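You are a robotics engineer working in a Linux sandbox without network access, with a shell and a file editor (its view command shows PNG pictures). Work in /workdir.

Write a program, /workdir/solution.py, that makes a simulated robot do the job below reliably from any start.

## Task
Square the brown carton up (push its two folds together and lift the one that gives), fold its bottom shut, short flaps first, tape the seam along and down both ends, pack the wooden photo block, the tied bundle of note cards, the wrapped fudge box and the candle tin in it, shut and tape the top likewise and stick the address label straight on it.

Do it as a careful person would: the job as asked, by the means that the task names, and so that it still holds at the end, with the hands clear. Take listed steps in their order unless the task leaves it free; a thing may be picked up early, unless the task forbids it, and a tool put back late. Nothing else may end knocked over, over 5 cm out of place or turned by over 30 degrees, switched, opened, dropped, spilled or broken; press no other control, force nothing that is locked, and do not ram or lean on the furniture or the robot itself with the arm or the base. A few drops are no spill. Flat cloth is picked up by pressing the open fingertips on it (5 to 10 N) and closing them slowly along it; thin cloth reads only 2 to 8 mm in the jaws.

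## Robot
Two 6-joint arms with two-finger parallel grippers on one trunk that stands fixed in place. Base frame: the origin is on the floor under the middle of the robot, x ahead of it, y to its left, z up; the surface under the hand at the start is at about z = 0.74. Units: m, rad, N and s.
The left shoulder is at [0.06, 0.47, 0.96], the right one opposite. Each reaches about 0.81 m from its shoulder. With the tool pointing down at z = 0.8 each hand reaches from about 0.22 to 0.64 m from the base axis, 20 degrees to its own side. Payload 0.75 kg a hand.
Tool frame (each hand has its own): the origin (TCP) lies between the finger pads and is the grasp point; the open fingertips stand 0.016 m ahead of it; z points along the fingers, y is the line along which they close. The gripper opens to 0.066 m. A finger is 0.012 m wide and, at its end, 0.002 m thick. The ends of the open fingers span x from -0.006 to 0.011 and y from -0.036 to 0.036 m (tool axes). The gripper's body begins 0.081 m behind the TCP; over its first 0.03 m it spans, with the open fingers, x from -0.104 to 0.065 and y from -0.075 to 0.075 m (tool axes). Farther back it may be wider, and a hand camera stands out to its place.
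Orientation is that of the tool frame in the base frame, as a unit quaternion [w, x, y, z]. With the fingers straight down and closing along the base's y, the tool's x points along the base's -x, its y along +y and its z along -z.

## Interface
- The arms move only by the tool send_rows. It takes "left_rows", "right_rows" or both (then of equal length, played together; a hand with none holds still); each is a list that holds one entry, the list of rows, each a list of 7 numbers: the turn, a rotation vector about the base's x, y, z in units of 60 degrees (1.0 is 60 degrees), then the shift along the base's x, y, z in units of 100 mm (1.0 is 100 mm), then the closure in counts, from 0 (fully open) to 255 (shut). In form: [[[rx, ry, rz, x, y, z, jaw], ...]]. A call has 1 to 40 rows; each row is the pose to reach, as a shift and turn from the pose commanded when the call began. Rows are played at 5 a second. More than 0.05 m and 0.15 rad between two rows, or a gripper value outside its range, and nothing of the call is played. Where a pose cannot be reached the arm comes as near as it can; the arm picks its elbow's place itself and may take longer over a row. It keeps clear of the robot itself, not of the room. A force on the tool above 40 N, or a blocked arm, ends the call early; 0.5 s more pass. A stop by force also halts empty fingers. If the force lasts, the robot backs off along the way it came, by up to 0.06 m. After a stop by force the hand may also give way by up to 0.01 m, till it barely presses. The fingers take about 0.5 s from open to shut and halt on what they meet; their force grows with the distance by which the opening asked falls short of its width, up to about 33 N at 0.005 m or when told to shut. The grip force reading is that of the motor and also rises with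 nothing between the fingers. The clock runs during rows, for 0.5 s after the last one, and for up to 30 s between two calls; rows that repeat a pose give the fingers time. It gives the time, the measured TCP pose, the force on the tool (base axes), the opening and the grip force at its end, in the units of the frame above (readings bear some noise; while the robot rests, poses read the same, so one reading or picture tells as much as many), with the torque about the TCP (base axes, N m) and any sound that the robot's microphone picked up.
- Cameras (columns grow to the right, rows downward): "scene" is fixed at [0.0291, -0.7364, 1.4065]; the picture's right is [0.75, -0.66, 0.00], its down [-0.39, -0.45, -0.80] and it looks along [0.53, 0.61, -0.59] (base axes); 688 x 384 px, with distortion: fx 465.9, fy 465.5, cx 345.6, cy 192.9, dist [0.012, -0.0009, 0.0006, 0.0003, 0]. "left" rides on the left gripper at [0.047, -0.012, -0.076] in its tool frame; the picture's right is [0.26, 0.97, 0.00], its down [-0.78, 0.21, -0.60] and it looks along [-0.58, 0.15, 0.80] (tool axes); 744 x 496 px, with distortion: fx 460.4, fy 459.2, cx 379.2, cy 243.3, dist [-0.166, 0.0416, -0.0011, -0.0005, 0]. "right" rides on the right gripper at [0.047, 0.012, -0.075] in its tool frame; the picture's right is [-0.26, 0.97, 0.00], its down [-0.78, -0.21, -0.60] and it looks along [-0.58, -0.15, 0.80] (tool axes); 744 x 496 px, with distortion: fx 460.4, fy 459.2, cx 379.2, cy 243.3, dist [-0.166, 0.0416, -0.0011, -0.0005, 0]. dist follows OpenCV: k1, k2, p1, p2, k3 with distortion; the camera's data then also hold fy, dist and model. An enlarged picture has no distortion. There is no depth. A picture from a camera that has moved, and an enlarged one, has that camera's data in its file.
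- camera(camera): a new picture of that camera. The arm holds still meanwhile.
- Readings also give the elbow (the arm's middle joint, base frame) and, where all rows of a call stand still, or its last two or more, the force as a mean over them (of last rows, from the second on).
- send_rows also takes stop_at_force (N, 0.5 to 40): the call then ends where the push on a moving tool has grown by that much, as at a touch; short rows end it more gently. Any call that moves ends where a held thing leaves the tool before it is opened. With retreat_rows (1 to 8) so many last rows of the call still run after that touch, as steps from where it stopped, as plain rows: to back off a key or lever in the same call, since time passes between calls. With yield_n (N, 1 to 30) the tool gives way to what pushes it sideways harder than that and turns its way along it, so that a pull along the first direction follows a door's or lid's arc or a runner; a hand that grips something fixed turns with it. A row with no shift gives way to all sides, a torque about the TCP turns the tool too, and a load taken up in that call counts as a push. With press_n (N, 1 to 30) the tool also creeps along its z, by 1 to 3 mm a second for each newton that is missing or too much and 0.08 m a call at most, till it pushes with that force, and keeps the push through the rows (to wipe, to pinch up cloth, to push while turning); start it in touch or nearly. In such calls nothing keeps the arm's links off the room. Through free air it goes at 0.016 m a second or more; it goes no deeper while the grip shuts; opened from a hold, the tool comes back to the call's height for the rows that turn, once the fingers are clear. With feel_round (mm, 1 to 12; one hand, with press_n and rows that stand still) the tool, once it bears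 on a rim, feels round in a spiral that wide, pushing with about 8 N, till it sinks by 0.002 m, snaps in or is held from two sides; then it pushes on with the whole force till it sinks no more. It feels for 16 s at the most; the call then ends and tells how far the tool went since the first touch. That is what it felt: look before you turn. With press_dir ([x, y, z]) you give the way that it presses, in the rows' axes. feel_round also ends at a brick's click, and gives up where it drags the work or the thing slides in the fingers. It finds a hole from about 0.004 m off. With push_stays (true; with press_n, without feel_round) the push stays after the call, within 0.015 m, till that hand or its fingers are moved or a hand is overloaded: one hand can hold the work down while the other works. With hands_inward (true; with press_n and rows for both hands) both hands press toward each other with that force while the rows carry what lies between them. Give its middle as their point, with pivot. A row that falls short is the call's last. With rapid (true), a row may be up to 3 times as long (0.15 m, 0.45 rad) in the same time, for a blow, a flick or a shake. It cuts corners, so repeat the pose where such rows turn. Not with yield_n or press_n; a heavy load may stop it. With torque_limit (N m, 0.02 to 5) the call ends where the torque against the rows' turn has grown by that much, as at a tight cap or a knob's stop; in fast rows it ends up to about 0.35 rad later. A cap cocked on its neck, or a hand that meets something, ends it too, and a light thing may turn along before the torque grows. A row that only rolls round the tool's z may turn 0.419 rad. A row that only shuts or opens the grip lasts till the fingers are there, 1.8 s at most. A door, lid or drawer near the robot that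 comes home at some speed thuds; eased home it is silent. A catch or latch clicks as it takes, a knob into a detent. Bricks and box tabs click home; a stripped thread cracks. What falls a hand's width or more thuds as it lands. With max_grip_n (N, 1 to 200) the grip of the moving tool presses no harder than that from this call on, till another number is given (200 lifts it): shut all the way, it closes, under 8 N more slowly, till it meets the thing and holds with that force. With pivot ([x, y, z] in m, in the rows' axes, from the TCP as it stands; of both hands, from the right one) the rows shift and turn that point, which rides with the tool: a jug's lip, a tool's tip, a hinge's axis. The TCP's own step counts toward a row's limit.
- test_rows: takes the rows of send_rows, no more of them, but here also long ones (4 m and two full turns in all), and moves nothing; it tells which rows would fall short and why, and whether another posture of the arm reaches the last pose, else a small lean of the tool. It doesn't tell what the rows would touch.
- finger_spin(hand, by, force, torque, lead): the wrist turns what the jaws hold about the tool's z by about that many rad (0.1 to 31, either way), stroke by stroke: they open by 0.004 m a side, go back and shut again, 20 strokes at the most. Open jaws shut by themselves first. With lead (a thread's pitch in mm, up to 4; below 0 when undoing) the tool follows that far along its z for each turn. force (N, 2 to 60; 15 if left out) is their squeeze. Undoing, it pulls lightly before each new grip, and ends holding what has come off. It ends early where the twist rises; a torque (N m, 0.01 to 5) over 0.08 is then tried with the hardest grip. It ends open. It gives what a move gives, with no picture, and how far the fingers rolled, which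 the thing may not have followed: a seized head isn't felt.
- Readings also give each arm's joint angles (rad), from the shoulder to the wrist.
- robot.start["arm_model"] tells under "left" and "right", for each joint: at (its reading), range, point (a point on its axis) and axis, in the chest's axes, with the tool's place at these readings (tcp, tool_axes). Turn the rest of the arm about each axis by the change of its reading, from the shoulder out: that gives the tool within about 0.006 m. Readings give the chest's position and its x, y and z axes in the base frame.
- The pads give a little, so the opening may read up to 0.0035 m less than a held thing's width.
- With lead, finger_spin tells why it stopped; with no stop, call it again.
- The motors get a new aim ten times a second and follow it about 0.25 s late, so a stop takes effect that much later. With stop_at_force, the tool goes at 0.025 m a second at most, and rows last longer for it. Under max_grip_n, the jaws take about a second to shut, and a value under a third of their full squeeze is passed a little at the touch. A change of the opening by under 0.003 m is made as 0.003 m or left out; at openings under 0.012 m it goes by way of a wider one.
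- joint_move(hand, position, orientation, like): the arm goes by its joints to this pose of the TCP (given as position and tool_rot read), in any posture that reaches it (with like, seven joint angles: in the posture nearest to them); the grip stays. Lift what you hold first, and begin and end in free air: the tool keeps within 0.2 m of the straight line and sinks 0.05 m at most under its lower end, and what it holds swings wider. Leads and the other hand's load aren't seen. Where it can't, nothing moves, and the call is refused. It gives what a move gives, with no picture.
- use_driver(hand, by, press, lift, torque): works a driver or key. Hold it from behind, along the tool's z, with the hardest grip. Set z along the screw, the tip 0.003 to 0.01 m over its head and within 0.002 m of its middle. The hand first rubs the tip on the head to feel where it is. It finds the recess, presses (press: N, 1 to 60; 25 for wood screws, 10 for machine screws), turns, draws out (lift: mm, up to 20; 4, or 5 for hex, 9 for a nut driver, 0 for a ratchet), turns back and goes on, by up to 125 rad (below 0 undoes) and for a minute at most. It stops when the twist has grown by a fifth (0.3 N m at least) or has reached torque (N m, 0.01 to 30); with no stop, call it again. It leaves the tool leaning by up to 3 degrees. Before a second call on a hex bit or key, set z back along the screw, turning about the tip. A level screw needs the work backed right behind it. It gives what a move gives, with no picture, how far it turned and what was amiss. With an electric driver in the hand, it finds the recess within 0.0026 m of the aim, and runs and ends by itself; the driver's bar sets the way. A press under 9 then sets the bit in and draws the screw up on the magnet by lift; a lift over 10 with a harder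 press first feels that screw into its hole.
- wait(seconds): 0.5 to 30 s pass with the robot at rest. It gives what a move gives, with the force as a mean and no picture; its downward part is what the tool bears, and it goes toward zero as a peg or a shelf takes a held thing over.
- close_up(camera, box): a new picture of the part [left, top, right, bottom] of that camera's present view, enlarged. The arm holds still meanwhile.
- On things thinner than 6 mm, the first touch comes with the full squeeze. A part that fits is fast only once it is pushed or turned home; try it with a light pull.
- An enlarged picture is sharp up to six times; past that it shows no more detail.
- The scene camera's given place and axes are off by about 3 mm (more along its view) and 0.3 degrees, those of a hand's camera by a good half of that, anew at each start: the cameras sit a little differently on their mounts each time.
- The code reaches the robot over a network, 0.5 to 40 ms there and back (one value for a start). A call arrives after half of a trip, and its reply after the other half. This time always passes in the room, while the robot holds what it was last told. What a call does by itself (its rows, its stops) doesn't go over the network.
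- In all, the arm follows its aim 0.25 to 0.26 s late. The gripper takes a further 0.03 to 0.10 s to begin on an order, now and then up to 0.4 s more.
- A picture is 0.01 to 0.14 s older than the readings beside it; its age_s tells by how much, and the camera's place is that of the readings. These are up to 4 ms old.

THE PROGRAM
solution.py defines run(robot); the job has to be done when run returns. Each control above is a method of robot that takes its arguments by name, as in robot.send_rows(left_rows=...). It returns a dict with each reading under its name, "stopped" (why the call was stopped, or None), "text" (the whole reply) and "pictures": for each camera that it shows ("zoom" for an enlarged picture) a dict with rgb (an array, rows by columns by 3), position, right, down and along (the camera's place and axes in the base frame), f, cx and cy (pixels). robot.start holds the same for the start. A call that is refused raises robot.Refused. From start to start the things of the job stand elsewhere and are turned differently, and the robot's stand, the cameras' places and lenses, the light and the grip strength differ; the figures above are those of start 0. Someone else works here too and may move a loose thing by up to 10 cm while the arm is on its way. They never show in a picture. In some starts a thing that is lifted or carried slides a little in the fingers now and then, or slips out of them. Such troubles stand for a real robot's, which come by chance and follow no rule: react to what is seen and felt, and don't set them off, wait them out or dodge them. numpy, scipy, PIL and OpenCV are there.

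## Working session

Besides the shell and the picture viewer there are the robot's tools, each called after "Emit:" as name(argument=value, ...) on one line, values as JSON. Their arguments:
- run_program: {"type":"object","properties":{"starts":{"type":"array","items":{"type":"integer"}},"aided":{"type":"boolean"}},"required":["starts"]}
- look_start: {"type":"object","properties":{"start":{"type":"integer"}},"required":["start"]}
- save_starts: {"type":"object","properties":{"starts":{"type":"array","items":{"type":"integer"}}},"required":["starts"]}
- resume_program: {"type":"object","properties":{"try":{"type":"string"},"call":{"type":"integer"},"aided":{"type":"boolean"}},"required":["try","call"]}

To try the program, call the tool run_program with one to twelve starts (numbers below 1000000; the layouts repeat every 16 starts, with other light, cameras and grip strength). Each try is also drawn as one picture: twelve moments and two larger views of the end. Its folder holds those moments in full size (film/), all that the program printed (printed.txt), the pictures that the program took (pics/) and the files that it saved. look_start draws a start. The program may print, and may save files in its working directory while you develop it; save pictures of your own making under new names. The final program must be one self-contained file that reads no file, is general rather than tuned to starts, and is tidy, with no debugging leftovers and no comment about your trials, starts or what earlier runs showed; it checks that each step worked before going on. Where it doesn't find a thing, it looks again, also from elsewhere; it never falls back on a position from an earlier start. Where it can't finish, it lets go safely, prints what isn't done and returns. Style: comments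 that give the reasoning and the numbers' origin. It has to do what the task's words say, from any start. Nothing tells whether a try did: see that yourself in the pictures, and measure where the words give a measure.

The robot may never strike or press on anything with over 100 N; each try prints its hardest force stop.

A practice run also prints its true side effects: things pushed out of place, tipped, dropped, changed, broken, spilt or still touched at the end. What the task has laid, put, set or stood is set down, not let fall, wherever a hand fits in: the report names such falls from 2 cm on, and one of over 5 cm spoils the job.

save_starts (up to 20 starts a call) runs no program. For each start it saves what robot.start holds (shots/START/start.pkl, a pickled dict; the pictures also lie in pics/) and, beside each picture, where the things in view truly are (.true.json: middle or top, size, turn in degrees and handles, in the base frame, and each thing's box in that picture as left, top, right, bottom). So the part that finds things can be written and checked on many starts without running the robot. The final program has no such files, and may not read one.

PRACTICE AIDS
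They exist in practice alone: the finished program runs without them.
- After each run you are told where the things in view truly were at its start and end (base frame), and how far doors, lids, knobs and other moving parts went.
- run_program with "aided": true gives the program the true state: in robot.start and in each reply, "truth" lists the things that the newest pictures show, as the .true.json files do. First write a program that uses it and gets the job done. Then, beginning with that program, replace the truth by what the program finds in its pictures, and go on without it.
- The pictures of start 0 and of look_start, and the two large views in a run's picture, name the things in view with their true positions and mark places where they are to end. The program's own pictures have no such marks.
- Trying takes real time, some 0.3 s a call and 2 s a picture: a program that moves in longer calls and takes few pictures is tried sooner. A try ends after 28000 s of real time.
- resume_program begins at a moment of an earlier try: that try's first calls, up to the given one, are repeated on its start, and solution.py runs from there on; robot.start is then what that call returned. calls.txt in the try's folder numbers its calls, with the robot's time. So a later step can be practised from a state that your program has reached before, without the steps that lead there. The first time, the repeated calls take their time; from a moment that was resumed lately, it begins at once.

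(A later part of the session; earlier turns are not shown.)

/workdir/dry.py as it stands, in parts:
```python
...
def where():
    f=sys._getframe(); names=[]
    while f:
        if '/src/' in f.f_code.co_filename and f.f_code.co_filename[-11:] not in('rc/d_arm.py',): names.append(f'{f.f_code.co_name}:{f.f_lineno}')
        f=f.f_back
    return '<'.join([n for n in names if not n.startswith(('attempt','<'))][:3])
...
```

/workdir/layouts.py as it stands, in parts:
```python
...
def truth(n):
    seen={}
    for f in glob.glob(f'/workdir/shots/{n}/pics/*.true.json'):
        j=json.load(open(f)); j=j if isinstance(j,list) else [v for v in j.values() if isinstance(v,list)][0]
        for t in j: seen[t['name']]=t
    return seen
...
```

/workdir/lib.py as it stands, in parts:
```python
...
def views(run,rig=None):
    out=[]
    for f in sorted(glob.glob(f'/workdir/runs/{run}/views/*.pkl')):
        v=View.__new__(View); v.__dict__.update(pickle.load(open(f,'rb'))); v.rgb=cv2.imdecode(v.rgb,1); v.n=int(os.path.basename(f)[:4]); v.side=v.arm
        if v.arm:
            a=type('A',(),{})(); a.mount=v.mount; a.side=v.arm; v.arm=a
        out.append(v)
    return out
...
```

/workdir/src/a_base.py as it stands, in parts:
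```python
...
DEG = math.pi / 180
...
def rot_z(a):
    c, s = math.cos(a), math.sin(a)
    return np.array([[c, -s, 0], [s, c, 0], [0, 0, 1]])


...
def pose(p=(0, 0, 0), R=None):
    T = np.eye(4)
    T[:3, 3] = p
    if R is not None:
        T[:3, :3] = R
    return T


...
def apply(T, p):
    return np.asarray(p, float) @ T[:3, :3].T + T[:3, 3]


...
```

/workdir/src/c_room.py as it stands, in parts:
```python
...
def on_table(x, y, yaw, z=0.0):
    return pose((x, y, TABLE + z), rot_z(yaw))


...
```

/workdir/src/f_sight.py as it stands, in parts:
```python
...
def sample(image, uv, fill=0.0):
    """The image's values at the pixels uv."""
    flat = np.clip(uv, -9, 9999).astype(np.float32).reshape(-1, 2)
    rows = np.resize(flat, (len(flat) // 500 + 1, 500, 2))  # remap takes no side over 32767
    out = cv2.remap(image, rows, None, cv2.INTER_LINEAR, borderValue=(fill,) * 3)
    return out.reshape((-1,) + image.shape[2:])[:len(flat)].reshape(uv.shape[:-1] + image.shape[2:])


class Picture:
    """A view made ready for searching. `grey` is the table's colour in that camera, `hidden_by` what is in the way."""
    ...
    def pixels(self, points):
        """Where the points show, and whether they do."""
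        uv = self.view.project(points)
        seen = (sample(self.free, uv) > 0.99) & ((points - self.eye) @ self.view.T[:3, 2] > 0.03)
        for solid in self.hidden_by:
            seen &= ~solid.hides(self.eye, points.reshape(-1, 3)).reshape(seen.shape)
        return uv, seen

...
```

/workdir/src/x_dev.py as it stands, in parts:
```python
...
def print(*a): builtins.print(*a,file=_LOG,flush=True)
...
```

```bash
cd /workdir && cat src/g_things.py src/w_main.py
```

```text
def patch(x0, x1, y0, y1, z, n=5, m=5):
    """An even grid of points on a level rectangle."""
    return np.array([(x, y, z) for x in np.linspace(x0, x1, n) for y in np.linspace(y0, y1, m)])


def ring(x, y, radius, z, n=16):
    return np.array([vec(x, y, z) + radius * heading(a) for a in np.arange(n) * 2 * math.pi / n])


def outline(a, b, z, n=6):
    """Points round a level rectangle with the half sizes a and b."""
    return np.array([p for s in (-1, 1) for t in np.linspace(-1, 1, 2 * n + 1)[1::2]
                     for p in ((s * a, t * b, z), (t * a, s * b, z))])


class Thing:
    """Something rigid on the table. `parts` and `spots` are in its own axes, with the origin on the table."""

    def __init__(self, name, parts, spots, yaws, grid, least, details=(), clutter=()):
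        self.name, self.parts, self.spots, self.yaws, self.grid = name, parts, spots, yaws, grid
        self.least = least  # the edge support and the colour score from which it counts as seen
        self.details = list(details)  # spots that are worth a test only near the thing
        self.clutter = list(clutter)  # parts that stand in the way but show no clean edges
        self.place = None  # x, y, yaw; None while it isn't known to lie on the table

    @property
    def T(self):
        return on_table(*self.place)

    @property
    def solids(self):
        return put(self.parts + self.clutter, self.T)

    def check(self, pictures, place, reach=0.006):
        """Whether the pictures show the thing at about this place; if so, its exact place is noted."""
        turn = 0.1 if self.yaws[1] > self.yaws[0] else 1e-4
        fit = Fit(pictures, lambda p: put(self.parts, on_table(*p)), place, (0.01, 0.01, turn), reach)
        return self.accept(fit, colour_match(pictures, self.spots, fit.p[None])[0])

    def accept(self, fit, colour):
        seen = fit.support > self.least[0] and colour > self.least[1]
        if seen:
            self.place = fit.p
        return seen

    def find(self, pictures, low, high):
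        """The same for anywhere between two corners."""
        step, turn = self.grid
        place = search(pictures, self.spots, (*low, self.yaws[0]), (*high, self.yaws[1]), (step, step, turn))
        if self.details:
            place = search(pictures, self.spots + self.details, (*place[:2] - 0.02, self.yaws[0]),
                           (*place[:2] + 0.02, self.yaws[1]), (0.004, 0.004, 9 * DEG))
        return self.check(pictures, place, step / 4)


class Ware(Thing):
    """A thing to pack; its x runs across its narrow side. Without a length it is round."""

    def __init__(self, name, width, length, height, paint, least):
        self.width, self.height, self.round = width, height, length is None
        self.grip_level = height - (0.012 if height < 0.03 else 0.014)
        a, b = width / 2, (length or width) / 2
        self.bay = block(-a - 0.018, a + 0.018, -0.015, 0.015, 0, height)  # with the room that the fingers need
        if self.round:
            part, yaws, details = drum(0, 0, a, 0, height), (0, 0), [("edge", 1, ring(0, 0, a, height))]
            spots = [(paint, 1, ring(0, 0, 0.65 * a, height, 10)), (paint, -0.5, ring(0, 0, a + 0.012, height, 10))]
        else:
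            part, yaws = block(-a, a, -b, b, 0, height), (-90 * DEG, 90 * DEG)
            spots = [(paint, 1, patch(-0.6 * a, 0.6 * a, -0.7 * b, 0.7 * b, height, 2, 4)),
                     (paint, -0.5, outline(a + 0.012, b + 0.012, height, 2))]
            details = [("edge", 1.5, outline(a, b, height)), ("edge", -0.7, outline(a + 0.009, b + 0.009, height / 2))]
        super().__init__(name, [part], spots, yaws, (0.012, 60 * DEG), (0.55, least), details)


def wares():
    """In the order of packing. Only a part of the photo is of one colour."""
    return [Ware("photo block", 0.054, 0.076, 0.024, "photo", 0.04), Ware("note cards", 0.052, 0.074, 0.020, "mint", 0.3),
            Ware("fudge box", 0.050, 0.068, 0.034, "pink", 0.3), Ware("candle tin", 0.052, None, 0.035, "purple", 0.3)]


def flat_carton():
    """Its x runs from the left fold to the right one; the bottom flaps lie toward -y, the robot's side."""
    spots = [("card", 1, np.r_[outline(0.155, 0.105, 0.006, 4), patch(-0.08, 0.08, -0.04, 0.04, 0.006, 2, 2)]),
             ("card", -1, outline(0.185, 0.133, 0.004, 4))]
    parts = [block(-0.171, 0.171, -0.048, 0.048, 0, 0.007), block(-0.169, 0.169, -0.119, 0.119, 0, 0.0069)]
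    return Thing("flat carton", parts, spots, (-140 * DEG, -40 * DEG), (0.025, 12 * DEG), (0.3, 0.6))


GUN_AXIS = 0.029  # height of the lying gun's middle plane


def tape_gun():
    """The origin is under the roller, x points from the handle to the roller, y to the side of the tape roll."""
    parts = [block(-0.294, -0.167, 0.021, 0.042, 0.012, 0.046), drum(-0.1055, 0.060, 0.054, 0.005, 0.054),
             drum(0, 0, 0.012, 0.004, 0.054)]
    spots = [("red", 1, ring(-0.1055, 0.060, 0.025, 0.055, 8)), ("orange", 1, ring(-0.1055, 0.060, 0.046, 0.054, 10)),
             ("red", 1, patch(-0.285, -0.175, 0.028, 0.035, 0.046, 6, 2)),
             ("red", -0.5, patch(-0.285, -0.175, 0.0, 0.063, 0.03, 4, 2))]
    return Thing("tape gun", parts, spots, (-60 * DEG, 60 * DEG), (0.016, 10 * DEG), (0.55, 1.8),
                 clutter=[block(-0.18, 0.0, 0.0, 0.06, 0, 0.054)])


LABEL_LEVEL = 0.075


def address_label():
    """The label on its feeder; x runs along it, from the end that stands out."""
    z = LABEL_LEVEL
    rim = np.r_[patch(-0.01, 0.075, -0.049, 0.049, z, 5, 2), patch(0.072, 0.072, -0.03, 0.03, z, 1, 4)]
    inner = patch(-0.045, 0.045, -0.03, 0.03, z, 5, 3)
    spots = [("light", 1, inner), ("light", -1, rim), ("slate", 1, rim), ("slate", -0.5, inner)]
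    details = [("edge", 1, outline(0.057, 0.038, z)), ("light", 1, outline(0.054, 0.035, z))]
    return Thing("address label", [block(-0.057, 0.057, -0.038, 0.038, z - 0.0004, z)], spots, (-60 * DEG, 60 * DEG),
                 (0.012, 12 * DEG), (0.52, 0.6), details, [block(-0.034, 0.086, -0.06, 0.06, 0, z - 0.001)])


def straight_edge(pictures, low, high, span, across):
    """Find a long straight edge at the table's level that crosses the axis `across` (0 or 1) between low and high.

    Gives where it crosses, in the middle of the span.
    """
    places, along = np.arange(low, high, 0.002), np.linspace(*span, 14)
    slopes = np.arange(-4, 4.1, 0.5) * DEG
    points = np.zeros((len(slopes), len(places), len(along), 3)) + TABLE
    points[..., across] = places[:, None] + slopes[:, None, None] * (along - along.mean())
    points[..., 1 - across] = along
    step, count = 0, 0
    for picture in pictures:
        (a, seen_a), (b, seen_b) = (picture.pixels(points + s * 0.003 * np.eye(3)[across]) for s in (-1, 1))
        seen = seen_a & seen_b & (sample(picture.paint("card"), b if across == 0 else a) < 0.3)
        step = step + np.clip(sample(picture.light, b) - sample(picture.light, a), -0.25, 0.25) * seen
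        count = count + seen
    score = step.sum(2) / (count.sum(2) + 10) * (1 if across == 0 else -1)
    return places[np.unravel_index(score.argmax(), score.shape)[1]], score.max() / 0.25


CARD = 0.0035  # the card's thickness
LONG, WIDE = 0.1 + CARD / 2, 0.07 + CARD / 2  # from the box's middle to the middle planes of its walls
FLAP = 0.07
FOOT = block(-LONG, LONG, -WIDE, WIDE, 0, 0.01)
RIM_BOTTOM_UP, RIM_UPRIGHT = 0.167, 0.098  # height of the long flaps' creases; the short ones' lie 4 mm lower


class Box:
    """The squared carton, standing. Its x runs along the seam, toward the robot's right."""

    name = "box"

    def __init__(self, place, rim, flaps=(0, 0, 0, 0)):
        self.place, self.rim = vec(*place), rim
        self.corner = 90 * DEG  # angle from the long walls to the short ones
        self.flaps = vec(*flaps) * DEG  # inward angles of the upper flaps at -x, +x (short) and -y, +y (long)

    @property
    def T(self):
        return on_table(*self.place)

    @property
    def top(self):
        return self.rim + CARD / 2

    @property
    def state(self):
        return np.r_[self.place, self.corner, self.flaps]

    @property
    def parts(self):
        return self.model(np.r_[0, 0, 0, self.state[3:]], 0)

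    @property
    def solids(self):
        return self.model(self.state)

    def model(self, p, level=TABLE):
        """The four walls, then their flaps."""
        u, v = X * LONG, heading(p[3]) * WIDE
        walls, flaps = [], []
        for middle, along, hinge, angle in zip((-u, u, -v, v), (-v, v, u, -u), self.rim - vec(4, 4, 0, 0) / 1e3, p[4:]):
            F = pose((p[0], p[1], level), rot_z(p[2])) @ pose(middle + Z * hinge, rot_z(math.atan2(along[1], along[0])))
            half = np.linalg.norm(along)
            walls.append(block(-half, half, -CARD / 2, CARD / 2, -hinge, 0).moved(F))
            flaps.append(block(CARD - half, half - CARD, -CARD / 2, CARD / 2, 0, FLAP).moved(F @ pose(R=rot_x(-angle))))
        return walls + flaps

    def find(self, pictures, within, loose=()):
        """Whether the box shows up to `within` from where it is thought to be; if so, its state is noted.

        The flaps in `loose` may be 40 degrees off.
        """
        spread = np.r_[0.01, 0.01, 0.1, 0.1, [0.15 if k in loose else 0.05 for k in range(4)]]
        spots = [("card", 1, np.concatenate([part.grown(-0.004).skin(0.05)[::2] for part in self.parts]))]
        span = vec(within, within, 0.15 + 3 * within)
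        place = search(pictures, spots, self.place - span, self.place + span, (0.014, 0.014, 0.12))
        fits = [Fit(pictures, self.model, np.r_[p, self.state[3:]], spread, 0.008) for p in (self.place, place)]
        state = max(fits, key=lambda fit: fit.support).p
        for k in loose:
            tries = [np.r_[state[:4 + k], self.flaps[k] + a, state[5 + k:]] for a in np.arange(-40, 41, 4) * DEG]
            state = max(tries, key=lambda p: edge_support(pictures, self.model(p), 0.0025, [4 + k]))
        fits.append(Fit(pictures, self.model, state, spread, 0.004))
        return self.accept(max(fits, key=lambda fit: fit.support))

    def accept(self, fit):
        if fit.support > 0.45:
            self.place, self.corner, self.flaps = fit.p[:3], fit.p[3], fit.p[4:]
        return fit.support > 0.45


def closing_sweep(bench, box):
    return (flap_sweep(bench, box, on_short_flap, (-18, 90, 155)) + flap_sweep(bench, box, on_long_flap, (-15, 90)) +
            taping_sweep(bench, box))


def work_sweep(bench, place):
    """Both hands work on the box at this place, bottom up and upright."""
    upright = Box(place, RIM_UPRIGHT, (0, 0, -60, -60))
    return (closing_sweep(bench, Box(place, RIM_BOTTOM_UP)) + closing_sweep(bench, upright) +
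            flap_sweep(bench, upright, in_long_flap, (12, -105)) + flap_sweep(bench, upright, on_long_flap, (-75,)))


def plan_spots(bench):
    """Choose where the carton is to be for each step: within reach, and as far right as that and the gun allow."""
    fixtures = bench.fixtures()

    def overhang(place):
        return max(0, bench.front - apply(on_table(*place), outline(LONG, WIDE, 0))[:, 0].min())

    def for_work(place):
        merit = work_sweep(bench, place).merit(bench.fixtures(bench.gun))
        try:
            return merit if merit <= 0 or plan_raising(bench, Box(place, RIM_BOTTOM_UP, (90, 90, 50, 50))) else 0
        except Failed:
            return 0

    def grid(xs, ys, yaws, cost):
        return [(cost(x, y, yaw) + 5 * overhang(place), place)
                for x in xs for y in ys for yaw in yaws for place in [vec(x, y, yaw * DEG)] if overhang(place) < 0.045]

    xs = np.arange(0.345, 0.44, 0.015)
    y_work = np.clip(bench.gun.place[1] + 0.45, -0.1, 0)
    spots = bench.spots = {"flat": choose_flat_spot(bench)}
    spots["work"] = choose(grid(xs, np.arange(-0.12, 0.05, 0.02), (-60, -50, -40), lambda x, y, yaw: 2 * abs(y - y_work) + abs(yaw + 50) / 100 + abs(x - 0.375)),
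                           for_work, "working on the box")
    spots["turn"] = choose(grid(xs, np.arange(-0.2, 0.01, 0.02), (-90,), lambda x, y, yaw: abs(y - spots["work"][1] + 0.04) + abs(x - 0.4)),
                           lambda place: turning_sweep(bench, place).merit(fixtures), "turning the box over")
    spots["pack"] = choose(grid(xs, np.arange(-0.27, -0.05, 0.02), (-90, -70, -50), lambda x, y, yaw: 2 * (y + 0.27) + abs(yaw + 50) / 200 + abs(x - 0.39)),
                           lambda place: packing_sweep(bench, Box(place, RIM_UPRIGHT, (0, 0, -60, -60))).merit(fixtures), "packing")
    stations = [box_in_stance(standing_up(spots["flat"])[-2]).T, on_table(*spots["work"]), on_table(*spots["turn"])]
    moves = Sweep([], [FOOT.moved(F) for a, b in zip(stations, stations[1:]) for F in line(a, b, 0.04, 0.2)] +
                  [block(-0.13, 0.13, -0.17, 0.17, 0, 0.01).moved(on_table(*spots["pack"]))])  # a hand must get at the wares
    sweeps = squaring_sweep(bench, spots["flat"]), work_sweep(bench, spots["work"]), turning_sweep(bench, spots["turn"]), moves
    bench.wanted = np.concatenate([sweep.low for sweep in sweeps])


def bring_to_work(bench):
    bench.attempt(pull_box, bench.spots["work"])
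    make_room(bench, closing_sweep(bench, bench.box))


def shut_flaps(bench):
    bench.attempt(fold_short_flaps)
    bench.attempt(fold_long_flaps)


STEPS = [("finding the things", [survey, touch_table, plan_spots]),
         ("squaring the carton", [clear_table, square_up]),
         ("folding its bottom shut", [bring_to_work, shut_flaps]),
         ("taping the bottom", [tape_seam]),
         ("packing", [turn_over, open_up, pack_all]),
         ("shutting the top", [bring_to_work, shut_flaps]),
         ("taping the top", [tape_seam]),
         ("sticking the label on", [stick_label, Bench.park])]


def run(robot):
    bench = Bench(robot)
    for k, (_, actions) in enumerate(STEPS):
        try:
            for action in actions:
                action(bench)
        except (Failed, robot.Refused) as why:
            print(f"Stopped, as {why}. Not done: {', '.join(name for name, _ in STEPS[k:])}.")
            return
```

```bash
cd /workdir && cat src/i_carry.py src/l_pack.py src/m_label.py
```

```text
PEEK = pose((0.045, 0, -0.1))  # from a grasp to where the camera sees the thing clear of the fingers


def grasps(ware):
    """Pairs (cost, tool pose in the ware's axes) for taking it across its narrow side, by its upper part."""
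    return [(abs(lean) / 100 + abs(side) / 25, at_tip(Z * ware.grip_level, R))
            for turn in range(0, 360, 30 if ware.round else 180) for lean in range(-24, 25, 8) for side in (-7, 0, 7)
            for R in [rot_z(turn * DEG) @ aim(-Z, X) @ rot_y(lean * DEG) @ rot_x(side * DEG)]]


def grasp_merit(bench, arm, ware, T):
    """The fingers must keep off what is to stay in place, but may brush a loose neighbour."""
    sweep = Sweep(Hand(arm, P, ware.width + 0.012) for P in (T, shifted(T, 0.035 * Z), T @ PEEK))
    loose = bench.solids(t for t in bench.wares + [bench.flat] if t is not ware)
    merit = sweep.merit(bench.fixtures() + bench.solids([bench.box]), 0.012)
    return merit if merit <= 0 else min(merit, (clearance(sweep.points, loose) + 0.003) / 0.01)


def holds_on(bench, ware):
    """Each arm's best few ways to take a ware where it lies: pairs (cost, (arm, grasp))."""
    holds = []
    for arm in bench.arms:
        rated = [(cost, grasp_merit(bench, arm, ware, ware.T @ G), G) for cost, G in grasps(ware)]
        holds += sorted(((cost + 1 - merit, (arm, G)) for cost, merit, G in rated if merit > 0), key=lambda p: p[0])[:10]
    return holds


def pick_up(bench, arm, ware, G):
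    bench.park(bench.other(arm))
    bench.travel(arm, ware.T @ G @ PEEK, jaw=OPEN)
    bench.confirm(ware, bench.picture(arm, ware))
    T = ware.T @ G
    bench.go(arm, shifted(T, 0.03 * Z), jaw=ware.width + 0.012)
    bench.settle(arm)
    bench.go(arm, T, step=0.01)
    if arm.lag[2] < 0.005:
        bench.grip(arm, SHUT, max_grip_n=12)  # 5 times the heaviest ware's need, and too little to dent a box
    if not -0.006 < arm.width - ware.width < 0.004:
        bench.grip(arm, ware.width + 0.012)
        bench.shift(arm, 0.05 * Z)
        raise Failed(f"the fingers miss the {ware.name}")
    bench.hold(arm, ware, G, 0.08)
    bench.shift(arm, 0.03 * Z, step=0.015)


def put_down(bench, arm, T):
    """Lower the held ware to the tool pose T, let go and rise."""
    ware = arm.thing
    bench.go(arm, shifted(T, 0.012 * Z), step=0.015)
    bench.settle(arm)
    bench.go(arm, T, step=0.005)
    bench.check_grip(arm)
    if arm.lag[2] > 0.01:
        raise Failed(f"the {ware.name} comes down on something")
    bench.release(arm, ware.width + 0.008)
    bench.shift(arm, 0.035 * Z, step=0.012)


def move_ware(bench, ware, places, use=lambda place: 1):
    """Take a ware to the best of the pairs (cost, place); use(place) tells how well a place serves."""
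    options = [(a + b, (*hold, place)) for a, hold in holds_on(bench, ware) for b, place in places]

    def merit(option):
        arm, G, place = option
        value = grasp_merit(bench, arm, ware, on_table(*place) @ G)
        return value if value <= 0 else min(value, use(place))

    arm, G, place = choose(options, merit, f"moving the {ware.name}")
    pick_up(bench, arm, ware, G)
    T = on_table(*place) @ G
    bench.travel(arm, shifted(T, 0.03 * Z))
    put_down(bench, arm, T)


def free_places(bench, ware, busy, cost):
    """The best places, by cost(places), for a ware: on the table, off the points `busy` and with room for fingers."""
    places = np.stack(np.meshgrid(np.arange(bench.front + 0.03, 0.62, 0.012), np.arange(-0.3, bench.edge - 0.03, 0.012),
                                  np.arange(0, 180, 45) * DEG), -1).reshape(-1, 3)
    body, bays = (spread_out(part.skin(0.02), places) for part in (ware.parts[0], ware.bay))

    def room(points, solids):
        flat = points.reshape(-1, 3)
        return np.min([solid.distance(flat) for solid in solids], axis=0).reshape(len(places), -1).min(1)

    def off(points):
        return cKDTree(np.r_[points[:, :2], [[9, 9]]]).query(body[..., :2])[0].min(1)

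    others = [other for other in bench.wares if other is not ware and other.place is not None]
    loose = bench.solids(others + [bench.flat, bench.box])
    inside = np.minimum(body[..., 0].min(1) - bench.front, bench.edge - body[..., 1].max(1))
    free = (inside > 0.008) & (off(busy) > 0.016) & (room(body, loose) > 0.008) & (room(body, bench.fixtures()) > 0.02)
    hemmed = room(body, [other.bay.moved(other.T) for other in others] + TRUNK) < 0
    costs = cost(places) + 0.3 * (off(bench.wanted) < 0.02) + 0.3 * (room(bays, loose) < 0) + 0.3 * hemmed
    best = np.flatnonzero(free)[np.argsort(costs[free])]
    # Neighbouring places are alike, so beyond the first few only every fifth is kept.
    return [(costs[i], places[i]) for i in np.r_[best[:20], best[20:300:5]]]


def move_aside(bench, ware, busy):
    """Off the points `busy`, and to the left where there is room."""
    if clearance(busy, ware.solids) < 0.01:
        move_ware(bench, ware, free_places(bench, ware, busy, lambda p: 0.5 * (bench.edge - p[:, 1])))


def clear_table(bench):
    """The wares are easiest to get at while the carton lies flat, so they go now where no step will meet them."""
    for ware in sorted(bench.wares, key=lambda ware: -ware.place[1]):
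        with contextlib.suppress(NoRoom):
            bench.attempt(move_aside, ware, bench.wanted)


def make_room(bench, sweep):
    """Move the wares that are in the way of a step aside."""
    for _ in range(10):
        blocking = [ware for ware in bench.wares if ware.place is not None and clearance(sweep.low, ware.solids) < 0.01]
        if not blocking:
            return
        costs = {ware: min([cost for cost, _ in holds_on(bench, ware)], default=9) for ware in blocking}
        bench.attempt(move_aside, min(blocking, key=lambda ware: costs[ware] - 3 * ware.place[1]), sweep.low)
    raise Failed("the wares stay in the way")


def plan_shove(bench, thing, place, holds):
    """Plan to slide a thing to a place with one of the holds: pairs (cost, hands in the thing's axes).

    Gives the hands and the stations on the way, and clears that way.
    """
    A, B = thing.T, on_table(*place)
    aside = [shifted(A, d) for d in (0.04 * Y, -0.04 * Y, -0.04 * X)]
    vias = [[], [pose(B[:3, 3], A[:3, :3])], [pose(A[:3, 3], B[:3, :3])]] + [[via] for via in aside]

    def sweep(option):
        hands, stations = option
        way = [A] + [F for a, b in zip([A] + stations, stations) for F in line(a, b, 0.03, 0.15)]
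        return Sweep((hand._replace(T=F @ hand.T) for F in way for hand in hands),
                     (part.moved(F) for F in way[1:] for part in thing.parts))

    fixtures = [solid.grown(-0.004) for solid in bench.fixtures()]  # the carton may lie right beside them at first
    options = [(cost + 0.05 * len(via), (hands, via + [B])) for cost, hands in holds for via in vias]
    option = choose(options, lambda option: sweep(option).merit(fixtures, 0.015), f"moving the {thing.name}")
    make_room(bench, sweep(option))
    return option


def shove(bench, thing, hands, stations):
    """The hands have hold of the thing; slide it through the stations."""
    way = [F for a, b in zip([thing.T] + stations, stations) for F in line(a, b, 0.012, 0.06)]
    bench.play({hand.arm: [F @ hand.T for F in way] for hand in hands})
    bench.settle(*(hand.arm for hand in hands), within=0.004, tries=1)
    thing.place = place_of(way[-1])


def is_at(thing, place):
    distance, angle = gap(thing.T, on_table(*place))
    return distance < 0.012 and angle < 5 * DEG


FLOOR = 0.0075  # the box's floor is two layers of card
# Where each ware is set down in the box, and the end that it is then pushed to. The hand's rail fits between the
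# short flaps only near the middle. The two low wares go to the ends, where the short flaps dip in when they are folded.
SLOTS = [((-0.018, 0), -1), ((0.012, 0), 1), ((0, 0.032), 0), ((0, -0.036), 0)]


def in_box(x, y, z, lean=0):
    """The hand reaching into the box, with its camera toward the robot."""
    return at_tip(vec(x, y, FLOOR + z), aim(-Z, -X) @ rot_y(lean * DEG))


def way_in(box, ware, slot, lean):
    """Down into the box nearer its middle, so that the ware can't catch on the rim, then over to the slot."""
    x, y = slot
    return [box.T @ in_box(x, y * share, ware.grip_level + z, lean) for share, z in ((0.6, 0.13), (0.6, 0.055), (1, 0.043), (1, 0))]


def packing_sweep(bench, box):
    hands = [Hand(bench.right, T, OPEN) for ware, (slot, _) in zip(bench.wares, SLOTS) for T in way_in(box, ware, slot, 0)]
    return Sweep(hands, box.solids + [FOOT.moved(box.T)])


def push_to_end(bench, ware, x, end):
    """The shut fingers go down behind the ware and open, which pushes it on beyond where the hand could go."""
    arm, B = bench.right, bench.box.T
    behind = x - end * (ware.width / 2 + 0.008)
    bench.go(arm, B @ in_box(behind, 0, 0.042), jaw=SHUT)
    bench.settle(arm)
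    bench.go(arm, B @ in_box(behind, 0, 0.0095), step=0.01)
    bench.go(arm, B @ in_box(end * 0.008, 0, 0.0095), step=0.005)
    for jaw in (0.022, 0.044, OPEN, 0.055):
        bench.grip(arm, jaw)
    bench.go(arm, B @ in_box(0, 0, 0.045))


def pack(bench, ware, slot, end):
    arm, box = bench.right, bench.box
    bench.see_box()
    leans = [(abs(lean) / 100, lean) for lean in (0, -5, 5, -10, 10)]
    lean = choose(leans, lambda lean: Sweep(Hand(arm, T, OPEN) for T in way_in(box, ware, slot, lean)).merit(
        [solid.grown(-0.003) for solid in box.solids], 0.012), f"packing the {ware.name}")
    holds = [pose(-FLOOR * Z, rot_z(turn * DEG)) @ in_box(0, 0, ware.grip_level, lean) for turn in range(0, 360, 30 if ware.round else 180)]

    def best_hold(place):
        return max(((grasp_merit(bench, arm, ware, on_table(*place) @ G), G) for G in holds), key=lambda pair: pair[0])

    if best_hold(ware.place)[0] < 0.6:  # then it is first brought within the right hand's reach
        near = vec(bench.front + 0.07, box.place[1] + 0.22)
        places = free_places(bench, ware, np.zeros((0, 3)), lambda p: 2 * np.linalg.norm(p[:, :2] - near, axis=1))
        move_ware(bench, ware, places, lambda place: best_hold(place)[0])
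    pick_up(bench, arm, ware, best_hold(ware.place)[1])
    way = way_in(box, ware, slot, lean)
    bench.travel(arm, way[0])
    bench.settle(arm)
    bench.go(arm, *way[1:3], step=0.015)
    put_down(bench, arm, way[3])
    ware.place = None
    if end:
        push_to_end(bench, ware, slot[0], end)
    bench.go(arm, way[1], way[0])


def open_up(bench):
    bench.attempt(pull_box, bench.spots["work"])
    bench.attempt(spread_long_flaps)
    bench.attempt(pull_box, bench.spots["pack"])
    bench.wanted = np.zeros((0, 3))


def pack_all(bench):
    for ware, slot in zip(bench.wares, SLOTS):
        bench.attempt(pack, ware, *slot)


PINCH = -0.04  # the label stands out over its feeder from x = -0.057 to -0.034
# The fingertips' x and height in the label's axes, and their pitch. Drawn off backward and up, the label peels free.
PEELING = [(PINCH, -0.001, 15), (-0.05, 0.009, 15), (-0.09, 0.019, 15), (-0.14, 0.049, 15), (-0.14, 0.12, 15)]
# The free end hangs down and lands first, so the hand draws back as it sinks and the label lies down without a hump.
LAYING = [(-0.026, 0.062, 15), (-0.028, 0.042, 15), (-0.036, 0.024, 17), (PINCH, 0.011, 20)]


def pinching(F, skew, x, z, pitch, back=0.0):
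    """The left hand, closing upright; `skew` turns it about the fingertips, and `back` draws it back along itself."""
    return F @ at_tip(vec(x, 0, z) - back * heading(skew), rot_z(skew) @ aim(rot_y(pitch * DEG) @ X, Z))


def dabbing(F, x, z):
    return F @ hand_at((x, 0, z), 11, 0, -Y)


def label_frames(bench, box):
    return shifted(bench.label.T, LABEL_LEVEL * Z), shifted(box.T, box.top * Z)


def label_sweeps(bench, box, skew):
    F, top = label_frames(bench, box)
    fetch = [pinching(F, skew, *stop) for stop in PEELING + [(*PEELING[0], 0.06)]]
    lay = [pinching(top, skew, *stop) for stop in LAYING + [(*LAYING[-1], 0.09)]]
    dabs = [Hand(bench.right, dabbing(top, x, z), 0.043) for x in (0.04, -0.047) for z in (0, 0.06)]
    return [Sweep(Hand(bench.left, T, 0.022, True) for T in poses) for poses in (fetch, lay)] + [Sweep(dabs, box.solids)]


def plan_label(bench):
    """Where the box is to stand, and the skew of the pinch. The level hand needs the room before the feeder."""
    def merit(option):
        box = Box(option[0], RIM_UPRIGHT, [90] * 4)
        fetch, lay, dabs = label_sweeps(bench, box, option[1])
        held = max(Sweep(hand._replace(T=box.T @ hand.T) for hand in hands).merit(bench.fixtures()) for _, hands in end_holds(bench, box))
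        return min(held, fetch.merit(bench.fixtures(bench.label) + box.solids), (lay + dabs).merit(bench.fixtures()))

    places = [(0, bench.box.place)] + [(0.15 - y / 5, vec(x, y, yaw * DEG)) for x in bench.front + vec(0.09, 0.13)
                                       for y in np.arange(-0.26, -0.05, 0.04) for yaw in (-90, -70, -50)]
    return choose([(cost + abs(skew) / 100, (place, skew * DEG)) for cost, place in places for skew in (0, 15, -15, -30, -40)],
                  merit, "the address label")


def take_label(bench, skew):
    label, arm = bench.label, bench.left
    middle = label.T[:3, 3] + LABEL_LEVEL * Z
    bench.confirm(label, *(bench.view([arm], label, middle, way, 0.24) for way in (vec(-0.3, 0.1, 1), vec(-1, 0.5, 0.8))))
    F = shifted(label.T, LABEL_LEVEL * Z)
    bench.travel(arm, pinching(F, skew, PINCH, 0.004, 15, 0.055), flip=True, jaw=0.022)
    bench.settle(arm)
    bench.go(arm, pinching(F, skew, *PEELING[0]), step=0.01)
    bench.settle(arm)
    bench.grip(arm, SHUT, max_grip_n=200)
    bench.go(arm, *(pinching(F, skew, *stop) for stop in PEELING[1:-1]), step=0.007)
    bench.go(arm, pinching(F, skew, *PEELING[-1]))


def dab(bench, top, x):
    arm = bench.right
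    bench.go(arm, dabbing(top, x, 0.015))
    arm.push = -6 * Z
    bench.go(arm, dabbing(top, x, 0.001), step=0.005)


def stick_label(bench):
    """The left hand lays the label along the seam; the right one presses it on, the far end first."""
    left, right = bench.arms
    place, skew = plan_label(bench)
    bench.attempt(slide_box, place)
    bench.park(right)
    bench.attempt(take_label, skew)
    top = label_frames(bench, bench.box)[1]
    bench.travel(left, pinching(top, skew, LAYING[0][0], 0.11, 15), flip=True)
    bench.go(left, pinching(top, skew, *LAYING[0]))
    bench.settle(left)
    bench.go(left, *(pinching(top, skew, *stop) for stop in LAYING[1:]), step=0.005)
    bench.travel(right, dabbing(top, 0.04, 0.07), jaw=0.043)
    for x in (0.04, 0.005):
        dab(bench, top, x)
        if x > 0.01:
            right.push = np.zeros(3)
            bench.go(right, dabbing(top, x, 0.015), step=0.008)
    bench.grip(left, 0.008)
    for back, step in ((0.012, 0.004), (0.045, 0.008), (0.09, 0.02)):
        bench.go(left, pinching(top, skew, *LAYING[-1], back), step=step)
    bench.park(left)
    for x in (0.005, -0.022, -0.047, 0.047):
        dab(bench, top, x)
        right.push = np.zeros(3)
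        bench.go(right, dabbing(top, x, 0.015), step=0.008)
    bench.go(right, dabbing(top, 0.047, 0.07))
```

```bash
cd /workdir && cat src/f_sight.py; cat lg.py
```

```text
# Colours as steps from the table's grey in the plane (log R/G, log B/G), where light and shadow look alike:
# the step's direction and spread in degrees, and the lengths at which it begins to count, counts fully, is too long.
PAINTS = {"card": (-57, 14, 0.10, 0.22, 0.8), "mint": (-147, 28, 0.03, 0.10, 0.5), "pink": (15, 25, 0.06, 0.16, 0.7),
          "purple": (62, 20, 0.08, 0.30, 1.6), "photo": (-96, 16, 0.08, 0.30, 2.0), "red": (-4, 16, 0.25, 0.60, 2.5),
          "orange": (-66, 16, 0.55, 0.85, 2.5), "slate": (120, 30, 0.015, 0.05, 0.25)}


def sample(image, uv, fill=0.0):
    """The image's values at the pixels uv."""
    flat = np.clip(uv, -9, 9999).astype(np.float32).reshape(-1, 2)
    rows = np.resize(flat, (len(flat) // 500 + 1, 500, 2))  # remap takes no side over 32767
    out = cv2.remap(image, rows, None, cv2.INTER_LINEAR, borderValue=(fill,) * 3)
    return out.reshape((-1,) + image.shape[2:])[:len(flat)].reshape(uv.shape[:-1] + image.shape[2:])


class Picture:
    """A view made ready for searching. `grey` is the table's colour in that camera, `hidden_by` what is in the way."""

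    def __init__(self, view, grey=(0, 0), hidden_by=()):
        self.view, self.eye, self.hidden_by = view, view.T[:3, 3], list(hidden_by)
        self.image = cv2.GaussianBlur(view.rgb.astype(np.float32), (0, 0), 0.8)
        free = ~finger_mask(view, 8) if view.arm else np.ones((view.h, view.w), bool)
        self.free = cv2.erode(free.astype(np.float32), np.ones((5, 5)), borderValue=0)
        log = np.log(cv2.GaussianBlur(self.image, (0, 0), 1.0) + 4)
        self.light = log[..., 1] - np.median(log[..., 1][free])
        self.chroma = log[..., ::2] - log[..., 1:2] - np.float32(grey)
        self.paints = {}

    def paint(self, name):
        """How much each pixel looks like that paint, 0 to 1."""
        if name not in self.paints:
            length = np.linalg.norm(self.chroma, axis=2)
            if name == "light":
                like = np.clip((self.light + 1.4) / 1.7, 0, 1)
            elif name == "edge":
                layers = np.dstack([self.light, 1.5 * self.chroma])
                slope = np.linalg.norm(np.dstack(np.gradient(layers, axis=(0, 1))), axis=2)
                like = cv2.GaussianBlur(np.clip(slope / 0.05 - 0.4, 0, 1), (0, 0), 1.5)
            else:
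                way, spread, some, full, most = PAINTS[name]
                off = wrap(np.arctan2(self.chroma[..., 1], self.chroma[..., 0]) / DEG - way, 360) / spread
                like = np.exp(-off ** 4 / 2) * np.interp(length, (some, full, most, most * 1.2), (0, 1, 1, 0))
            self.paints[name] = like.astype(np.float32)
        return self.paints[name]

    def pixels(self, points):
        """Where the points show, and whether they do."""
        uv = self.view.project(points)
        seen = (sample(self.free, uv) > 0.99) & ((points - self.eye) @ self.view.T[:3, 2] > 0.03)
        for solid in self.hidden_by:
            seen &= ~solid.hides(self.eye, points.reshape(-1, 3)).reshape(seen.shape)
        return uv, seen

    def contrast(self, ends, reach):
        """For pieces of line in the picture: their normals, and the edge strength at offsets along these."""
        along = ends[:, 1] - ends[:, 0]
        normal = np.c_[-along[:, 1], along[:, 0]] / (np.linalg.norm(along, axis=1, keepdims=True) + 1e-9)
        offsets = np.arange(-reach - 1, reach + 1.01, 0.5)
        points = ends[:, :1] + along[:, None] * np.linspace(0.1, 0.9, 7)[:, None]
        uv = points[:, :, None] + normal[:, None, None] * offsets[:, None]
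        # Averaging along the piece wipes out grain and print. Steps count relative to the brightness, so that
        # they are the same in a shadow; a step in colour counts more, as no shadow makes one.
        rgb = sample(self.image, uv).mean(1)
        step = (rgb[:, 4:] - rgb[:, :-4]) / (rgb[:, 4:] + rgb[:, :-4] + 24) * 2
        grey = step.mean(2)
        strength = np.sqrt(grey ** 2 + 4 * ((step - grey[..., None]) ** 2).sum(2))
        return normal, offsets[2:-2], strength * (sample(self.free, uv[:, 3, 2:-2]) > 0.99)


def table_grey(views):
    """The table's colour in these views of one camera: the commonest nearly grey colour at its level."""
    spots = np.stack(np.meshgrid(np.arange(0.3, 0.6, 0.004), np.arange(-0.6, 0.15, 0.004), [TABLE]), -1).reshape(-1, 3)
    colours = []
    for view in views:
        picture = Picture(view)
        uv, seen = picture.pixels(spots)
        colours.append(sample(picture.chroma, uv[seen])[sample(picture.light, uv[seen]) > -0.3])
    counts, r, b = np.histogram2d(*np.concatenate(colours).T, bins=(60, 40), range=((-0.3, 0.3), (-0.22, 0.18)))
    i, j = np.unravel_index(cv2.GaussianBlur(counts, (0, 0), 1.5).argmax(), counts.shape)
    return vec(r[i], b[j]) + 0.005


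def colour_match(pictures, spots, places):
    """For each place (x, y, yaw): how well the spots, a list of (paint, weight, points), look as they should."""
    score = np.zeros(len(places))
    for paint, weight, p in spots:
        points = spread_out(p, places)
        like, count = np.zeros(points.shape[:2]), np.zeros(points.shape[:2])
        for picture in pictures:
            uv, seen = picture.pixels(points)
            like += sample(picture.paint(paint), uv) * seen
            count += seen
        score += weight * like.sum(1) / (count.sum(1) + 0.15 * len(p))  # a place that is barely seen scores little
    return score


def search(pictures, spots, low, high, step):
    """The place between `low` and `high` with the best colour match, on finer and finer grids."""
    low, high, step = vec(*low), vec(*high), vec(*step)
    for _ in range(3):
        axes = [np.linspace(a, b, math.ceil((b - a) / d - 1e-6) + 1) for a, b, d in zip(low, high, step)]
        places = np.stack(np.meshgrid(*axes), -1).reshape(-1, 3)
        score = np.concatenate([colour_match(pictures, spots, places[i:i + 3000]) for i in range(0, len(places), 3000)])
        best = places[score.argmax()]
        low, high, step = best - step * (high > low), best + step * (high > low), step / 2.5
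    return best


def edge_misses(picture, variants, width, only=None, step=0.012):
    """Compare the edges of variants[0], a list of solids, with the picture, out to about `width` (m) beside them.

    Gives for each piece of edge in sight: how far off the picture shows it (pixels), how clearly (0 to 1), the
    width in pixels, and how far it moves in each of the other variants.
    """
    parts = variants[0]
    own = [part.edges(picture.eye, step)[:None if only is None or k in only else 0] / part.half
           for k, part in enumerate(parts)]
    index = np.repeat(np.arange(len(parts)), [len(e) for e in own])
    ends = np.array([np.concatenate([apply(q.T, e * q.half) for q, e in zip(v, own)]) for v in variants])
    uv, seen = picture.pixels(ends[0])
    middle = ends[0].mean(1)
    keep = seen.all(1) & (np.linalg.norm(uv[:, 1] - uv[:, 0], axis=1) > 3)
    for k, part in enumerate(parts):
        keep &= (index == k) | ~part.grown(-0.0005).hides(picture.eye, middle)
    if not keep.any():
        return np.zeros(0), np.zeros(0), np.zeros(0), np.zeros((0, len(variants) - 1))
    sigma = np.maximum(width * picture.view.K[0, 0] / np.linalg.norm(middle[keep] - picture.eye, axis=1), 1.2)
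    normal, offsets, strength = picture.contrast(uv[keep], math.ceil(min(2.5 * sigma.max(), 60)))
    peak = (strength >= np.roll(strength, 1, 1)) & (strength >= np.roll(strength, -1, 1))
    peak[:, [0, -1]] = False
    merit = peak * strength ** 2 / (strength ** 2 + 0.12 ** 2) * np.exp(-(offsets / sigma[:, None]) ** 2 / 2)
    rows, at = np.arange(len(merit)), np.clip(merit.argmax(1), 1, len(offsets) - 2)
    a, b, c = (strength[rows, at + k] for k in (-1, 0, 1))
    miss = offsets[at] + np.clip(0.25 * (c - a) / np.maximum(2 * b - a - c, 1e-6), -0.25, 0.25)
    moved = picture.view.project(ends[:, keep].mean(2))
    return miss, merit[rows, at], sigma, ((moved[1:] - moved[0]) * normal).sum(2).T


def edge_support(pictures, parts, width=0.0012, only=None):
    """The share of the parts' edges in sight that the pictures show; little if few are in sight."""
    merit = np.concatenate([edge_misses(picture, [parts], width, only)[1] for picture in pictures])
    return np.minimum(merit / 0.4, 1).sum() / (len(merit) + 3)


class Fit:
    """Fits the edges of model(p), a list of solids, to pictures, starting at a guess for p with this spread.

    The band in which edges are looked for shrinks from `reach` to about a pixel.
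    """

    def __init__(self, pictures, model, guess, spread, reach=0.006):
        guess, spread = np.array(guess, float), np.array(spread, float)
        self.p = guess.copy()
        for width in np.r_[np.geomspace(reach, 0.0012, 7), 0.0012]:
            variants = [model(self.p)] + [model(self.p + 1e-4 * e) for e in np.eye(len(guess))]
            H, g = np.diag(spread ** -2), (guess - self.p) / spread ** 2
            for picture in pictures:
                miss, merit, sigma, J = edge_misses(picture, variants, width)
                weighted = J.T * merit / sigma ** 2 / 1e-4
                H, g = H + weighted @ J / 1e-4, g + weighted @ miss
            self.p = self.p + np.linalg.solve(H, g)
        self.doubt = np.sqrt(np.diag(np.linalg.inv(H)))
        self.support = edge_support(pictures, model(self.p))
# print the log of a run: lg.py run from to [l|r] [x y yaw]
from lib import *
run=sys.argv[1] if sys.argv[1]!='-' else last(); a,b=int(sys.argv[2]),int(sys.argv[3]); sides=sys.argv[4] if len(sys.argv)>4 else 'lr'
B=np.eye(4) if len(sys.argv)<8 else on_table(float(sys.argv[5]),float(sys.argv[6]),float(sys.argv[7])*DEG)
for n,name,w,kw,arms,tr in pickle.load(open(f'runs/{run}/log.pkl','rb')):
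    if a<=n<=b:
        print(n,name[:4],w.split('<')[0],*[f"| {s} {np.round(apply(inv(B),tip_of(P))*1e3).astype(int)} lag {np.round((P-G)[:3,3]@B[:3,:3]*1e3).astype(int)} r{gap(P,G)[1]/DEG:.1f} F{np.round(F@B[:3,:3]).astype(int)} w{wd*1e3:.0f}" for s,(P,G,F,wd) in zip('lr',arms) if s in sides])
```

```bash
cd /workdir && export OMP_NUM_THREADS=1 OPENBLAS_NUM_THREADS=1; cat > /tmp/c.py <<'E'
from lib import *
vs=[v for v in views('072_start9') if v.side=='left']; v=vs[0]
t=v.truth['brown carton inside']; B=pose((*t['top'][:2],0.74),rot_z(t['yaw']*DEG))@pose((0,0.01,0))
p=Picture(v,v.grey)
for name,pts in [('tail',[(-0.1035,y,z) for y in (-.01,0,.01) for z in (.13,.15)]),('wall',[(-0.1035,y,z) for y in (-.045,.045) for z in (.13,.15)]),('toptape',[(x,0,.169) for x in np.arange(-.09,.1,.03)]),('top',[(x,0.045,.169) for x in np.arange(-.09,.1,.03)])]:
    uv,seen=p.pixels(apply(B,pts)); c=sample(p.chroma,uv); print(name,np.round(np.linalg.norm(c,axis=1),2),np.round(np.arctan2(c[:,1],c[:,0])/DEG),np.round(sample(p.light,uv),1))
for run in ('065_start8','065_start9'):
  for v in [v for v in views(run) if v.side and v.where.startswith('view<see_box<tape') or 'see_box<tape' in v.where][-2:]:
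    B=on_table(*v.box[0][:3]); p=Picture(v,v.grey); print(run,v.n,v.side)
    for name,pts in [('toptape',[(x,0,.169) for x in np.arange(-.09,.1,.03)]),('top',[(x,0.045,.169) for x in np.arange(-.09,.1,.03)])]:
        uv,seen=p.pixels(apply(B,pts)); c=sample(p.chroma,uv); print(name,np.round(np.linalg.norm(c,axis=1),2),np.round(np.arctan2(c[:,1],c[:,0])/DEG),np.round(sample(p.light,uv),1))
E
python /tmp/c.py 2>&1 || PYTHONPATH=. python /tmp/c.py; grep -n "short\|RETRY\|FAILED\|box" runs/065_start11/out.txt | tail -12 | cut -c1-220
```

```text
tail [1.11 1.02 1.13 0.99 1.06 1.04] [-66. -64. -66. -64. -65. -64.] [-0.4 -0.4 -0.4 -0.3 -0.4 -0.4]
wall [0.39 0.38 0.4  0.38] [-54. -53. -56. -54.] [-0.2 -0.2 -0.2 -0.2]
toptape [0.79 0.74 0.34 0.34 0.35 0.24 0.23] [-64. -63. -48. -46. -46. -44. -48.] [ 0.6  0.6 -0.3 -0.2  0.   0.2  0.3]
top [0.28 0.31 0.04 0.52 0.49 0.49 0.49] [-56. -56. -26. -57. -56. -55. -57.] [ 0.6  0.7 -0.2 -0.7 -0.7 -0.7 -0.5]
065_start8 327 right
toptape [1.01 1.02 1.03 1.03 1.03 1.03 1.03] [-66. -66. -66. -66. -66. -66. -66.] [0.2 0.2 0.2 0.2 0.2 0.2 0.2]
top [0.35 0.36 0.36 0.36 0.35 0.35 0.35] [-57. -58. -58. -58. -58. -59. -57.] [0.3 0.4 0.4 0.4 0.4 0.4 0.3]
065_start8 329 left
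toptape [0.83 0.92 0.97 1.   1.01 1.03 1.03] [-62. -64. -65. -66. -66. -66. -66.] [-0.1 -0.1 -0.2 -0.2 -0.2 -0.2 -0.2]
top [0.36 0.36 0.36 0.35 0.35 0.35 0.35] [-55. -56. -56. -55. -55. -56. -55.] [-0.3 -0.   0.  -0.   0.  -0.  -0. ]
065_start9 307 right
toptape [1.04 1.08 1.05 1.06 1.02 1.05 1.04] [-67. -68. -67. -67. -67. -67. -67.] [0.2 0.2 0.2 0.2 0.2 0.2 0.2]
top [0.33 0.35 0.35 0.35 0.34 0.34 0.34] [-56. -57. -57. -56. -56. -56. -56.] [0.3 0.4 0.4 0.4 0.4 0.3 0.3]
065_start9 309 left
toptape [0.84 0.93 0.98 1.   1.02 1.03 1.04] [-64. -66. -66. -67. -67. -67. -68.] [-0.1 -0.1 -0.2 -0.2 -0.2 -0.2 -0.2]
top [0.35 0.34 0.34 0.34 0.33 0.34 0.33] [-55. -55. -56. -55. -54. -57. -56.] [-0.4 -0.  -0.  -0.   0.  -0.  -0. ]
18:[92]   NOT fudge box [ 0.377  0.35  53.714] sup 0.42 col 0.62 err [-16.2  -1.7] -3.3 @find<confirm<pick_up
19:[94]   saw fudge box [ 0.393  0.353 56.76 ] sup 0.92 col 0.75 err [0.1 1.5] -0.2 @find<seek<confirm
20:[94] RETRY: the fudge box keeps moving
30:[169]   saw box [ 0.425 -0.04 ] [-101.   93.   -2.    0.   -1.   -1.] sup 0.77 err [3.9 4.9] 0.3 | lw=93 @find<see_box<square_up
34:[184]   saw box [ 0.389 -0.062] [-50.  89.  -2.  -1.   1.  -2.] sup 0.82 err [4.3 0.6] 0.4 | lw=90 @find<see_box<pull_box
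38:[204]   saw box [ 0.364 -0.022] [-45.  87.  80.  81.  -1.  -3.] sup 0.79 err [ 5.1 -1. ] 0.6 | lb=79 lw=87 rb=10 @find<see_box<fold_short_flaps
39:[204] RETRY: the short flaps spring back
40:[220]   saw box [ 0.371 -0.024] [-50.  89.  71.  79.  -2.  -4.] sup 0.47 err [-34.3  48. ] -0.4 | lb=77 lw=87 rb=66 @find<see_box<fold_short_flaps
41:[220] RETRY: the short flaps spring back
42:[240]   NOT box [ 0.374 -0.027] [-51.  90.  49.  50.  -2.  -4.] sup 0.44 err [-48.6  64.7] -0.7 | lb=73 lw=87 rb=66 @find<see_box<fold_short_flaps
43:[242]   saw box [ 0.428 -0.094] [-50.  87.  72.  67.  -1.  -3.] sup 0.84 err [ 5.2 -2. ] 0.3 | lb=73 lw=87 rb=66 @find<see_box<fold_short_flaps
44:[242] FAILED Failed('the short flaps spring back') ['shut_flaps:2334', 'attempt:1401', 'fold_short_flaps:1854']
```

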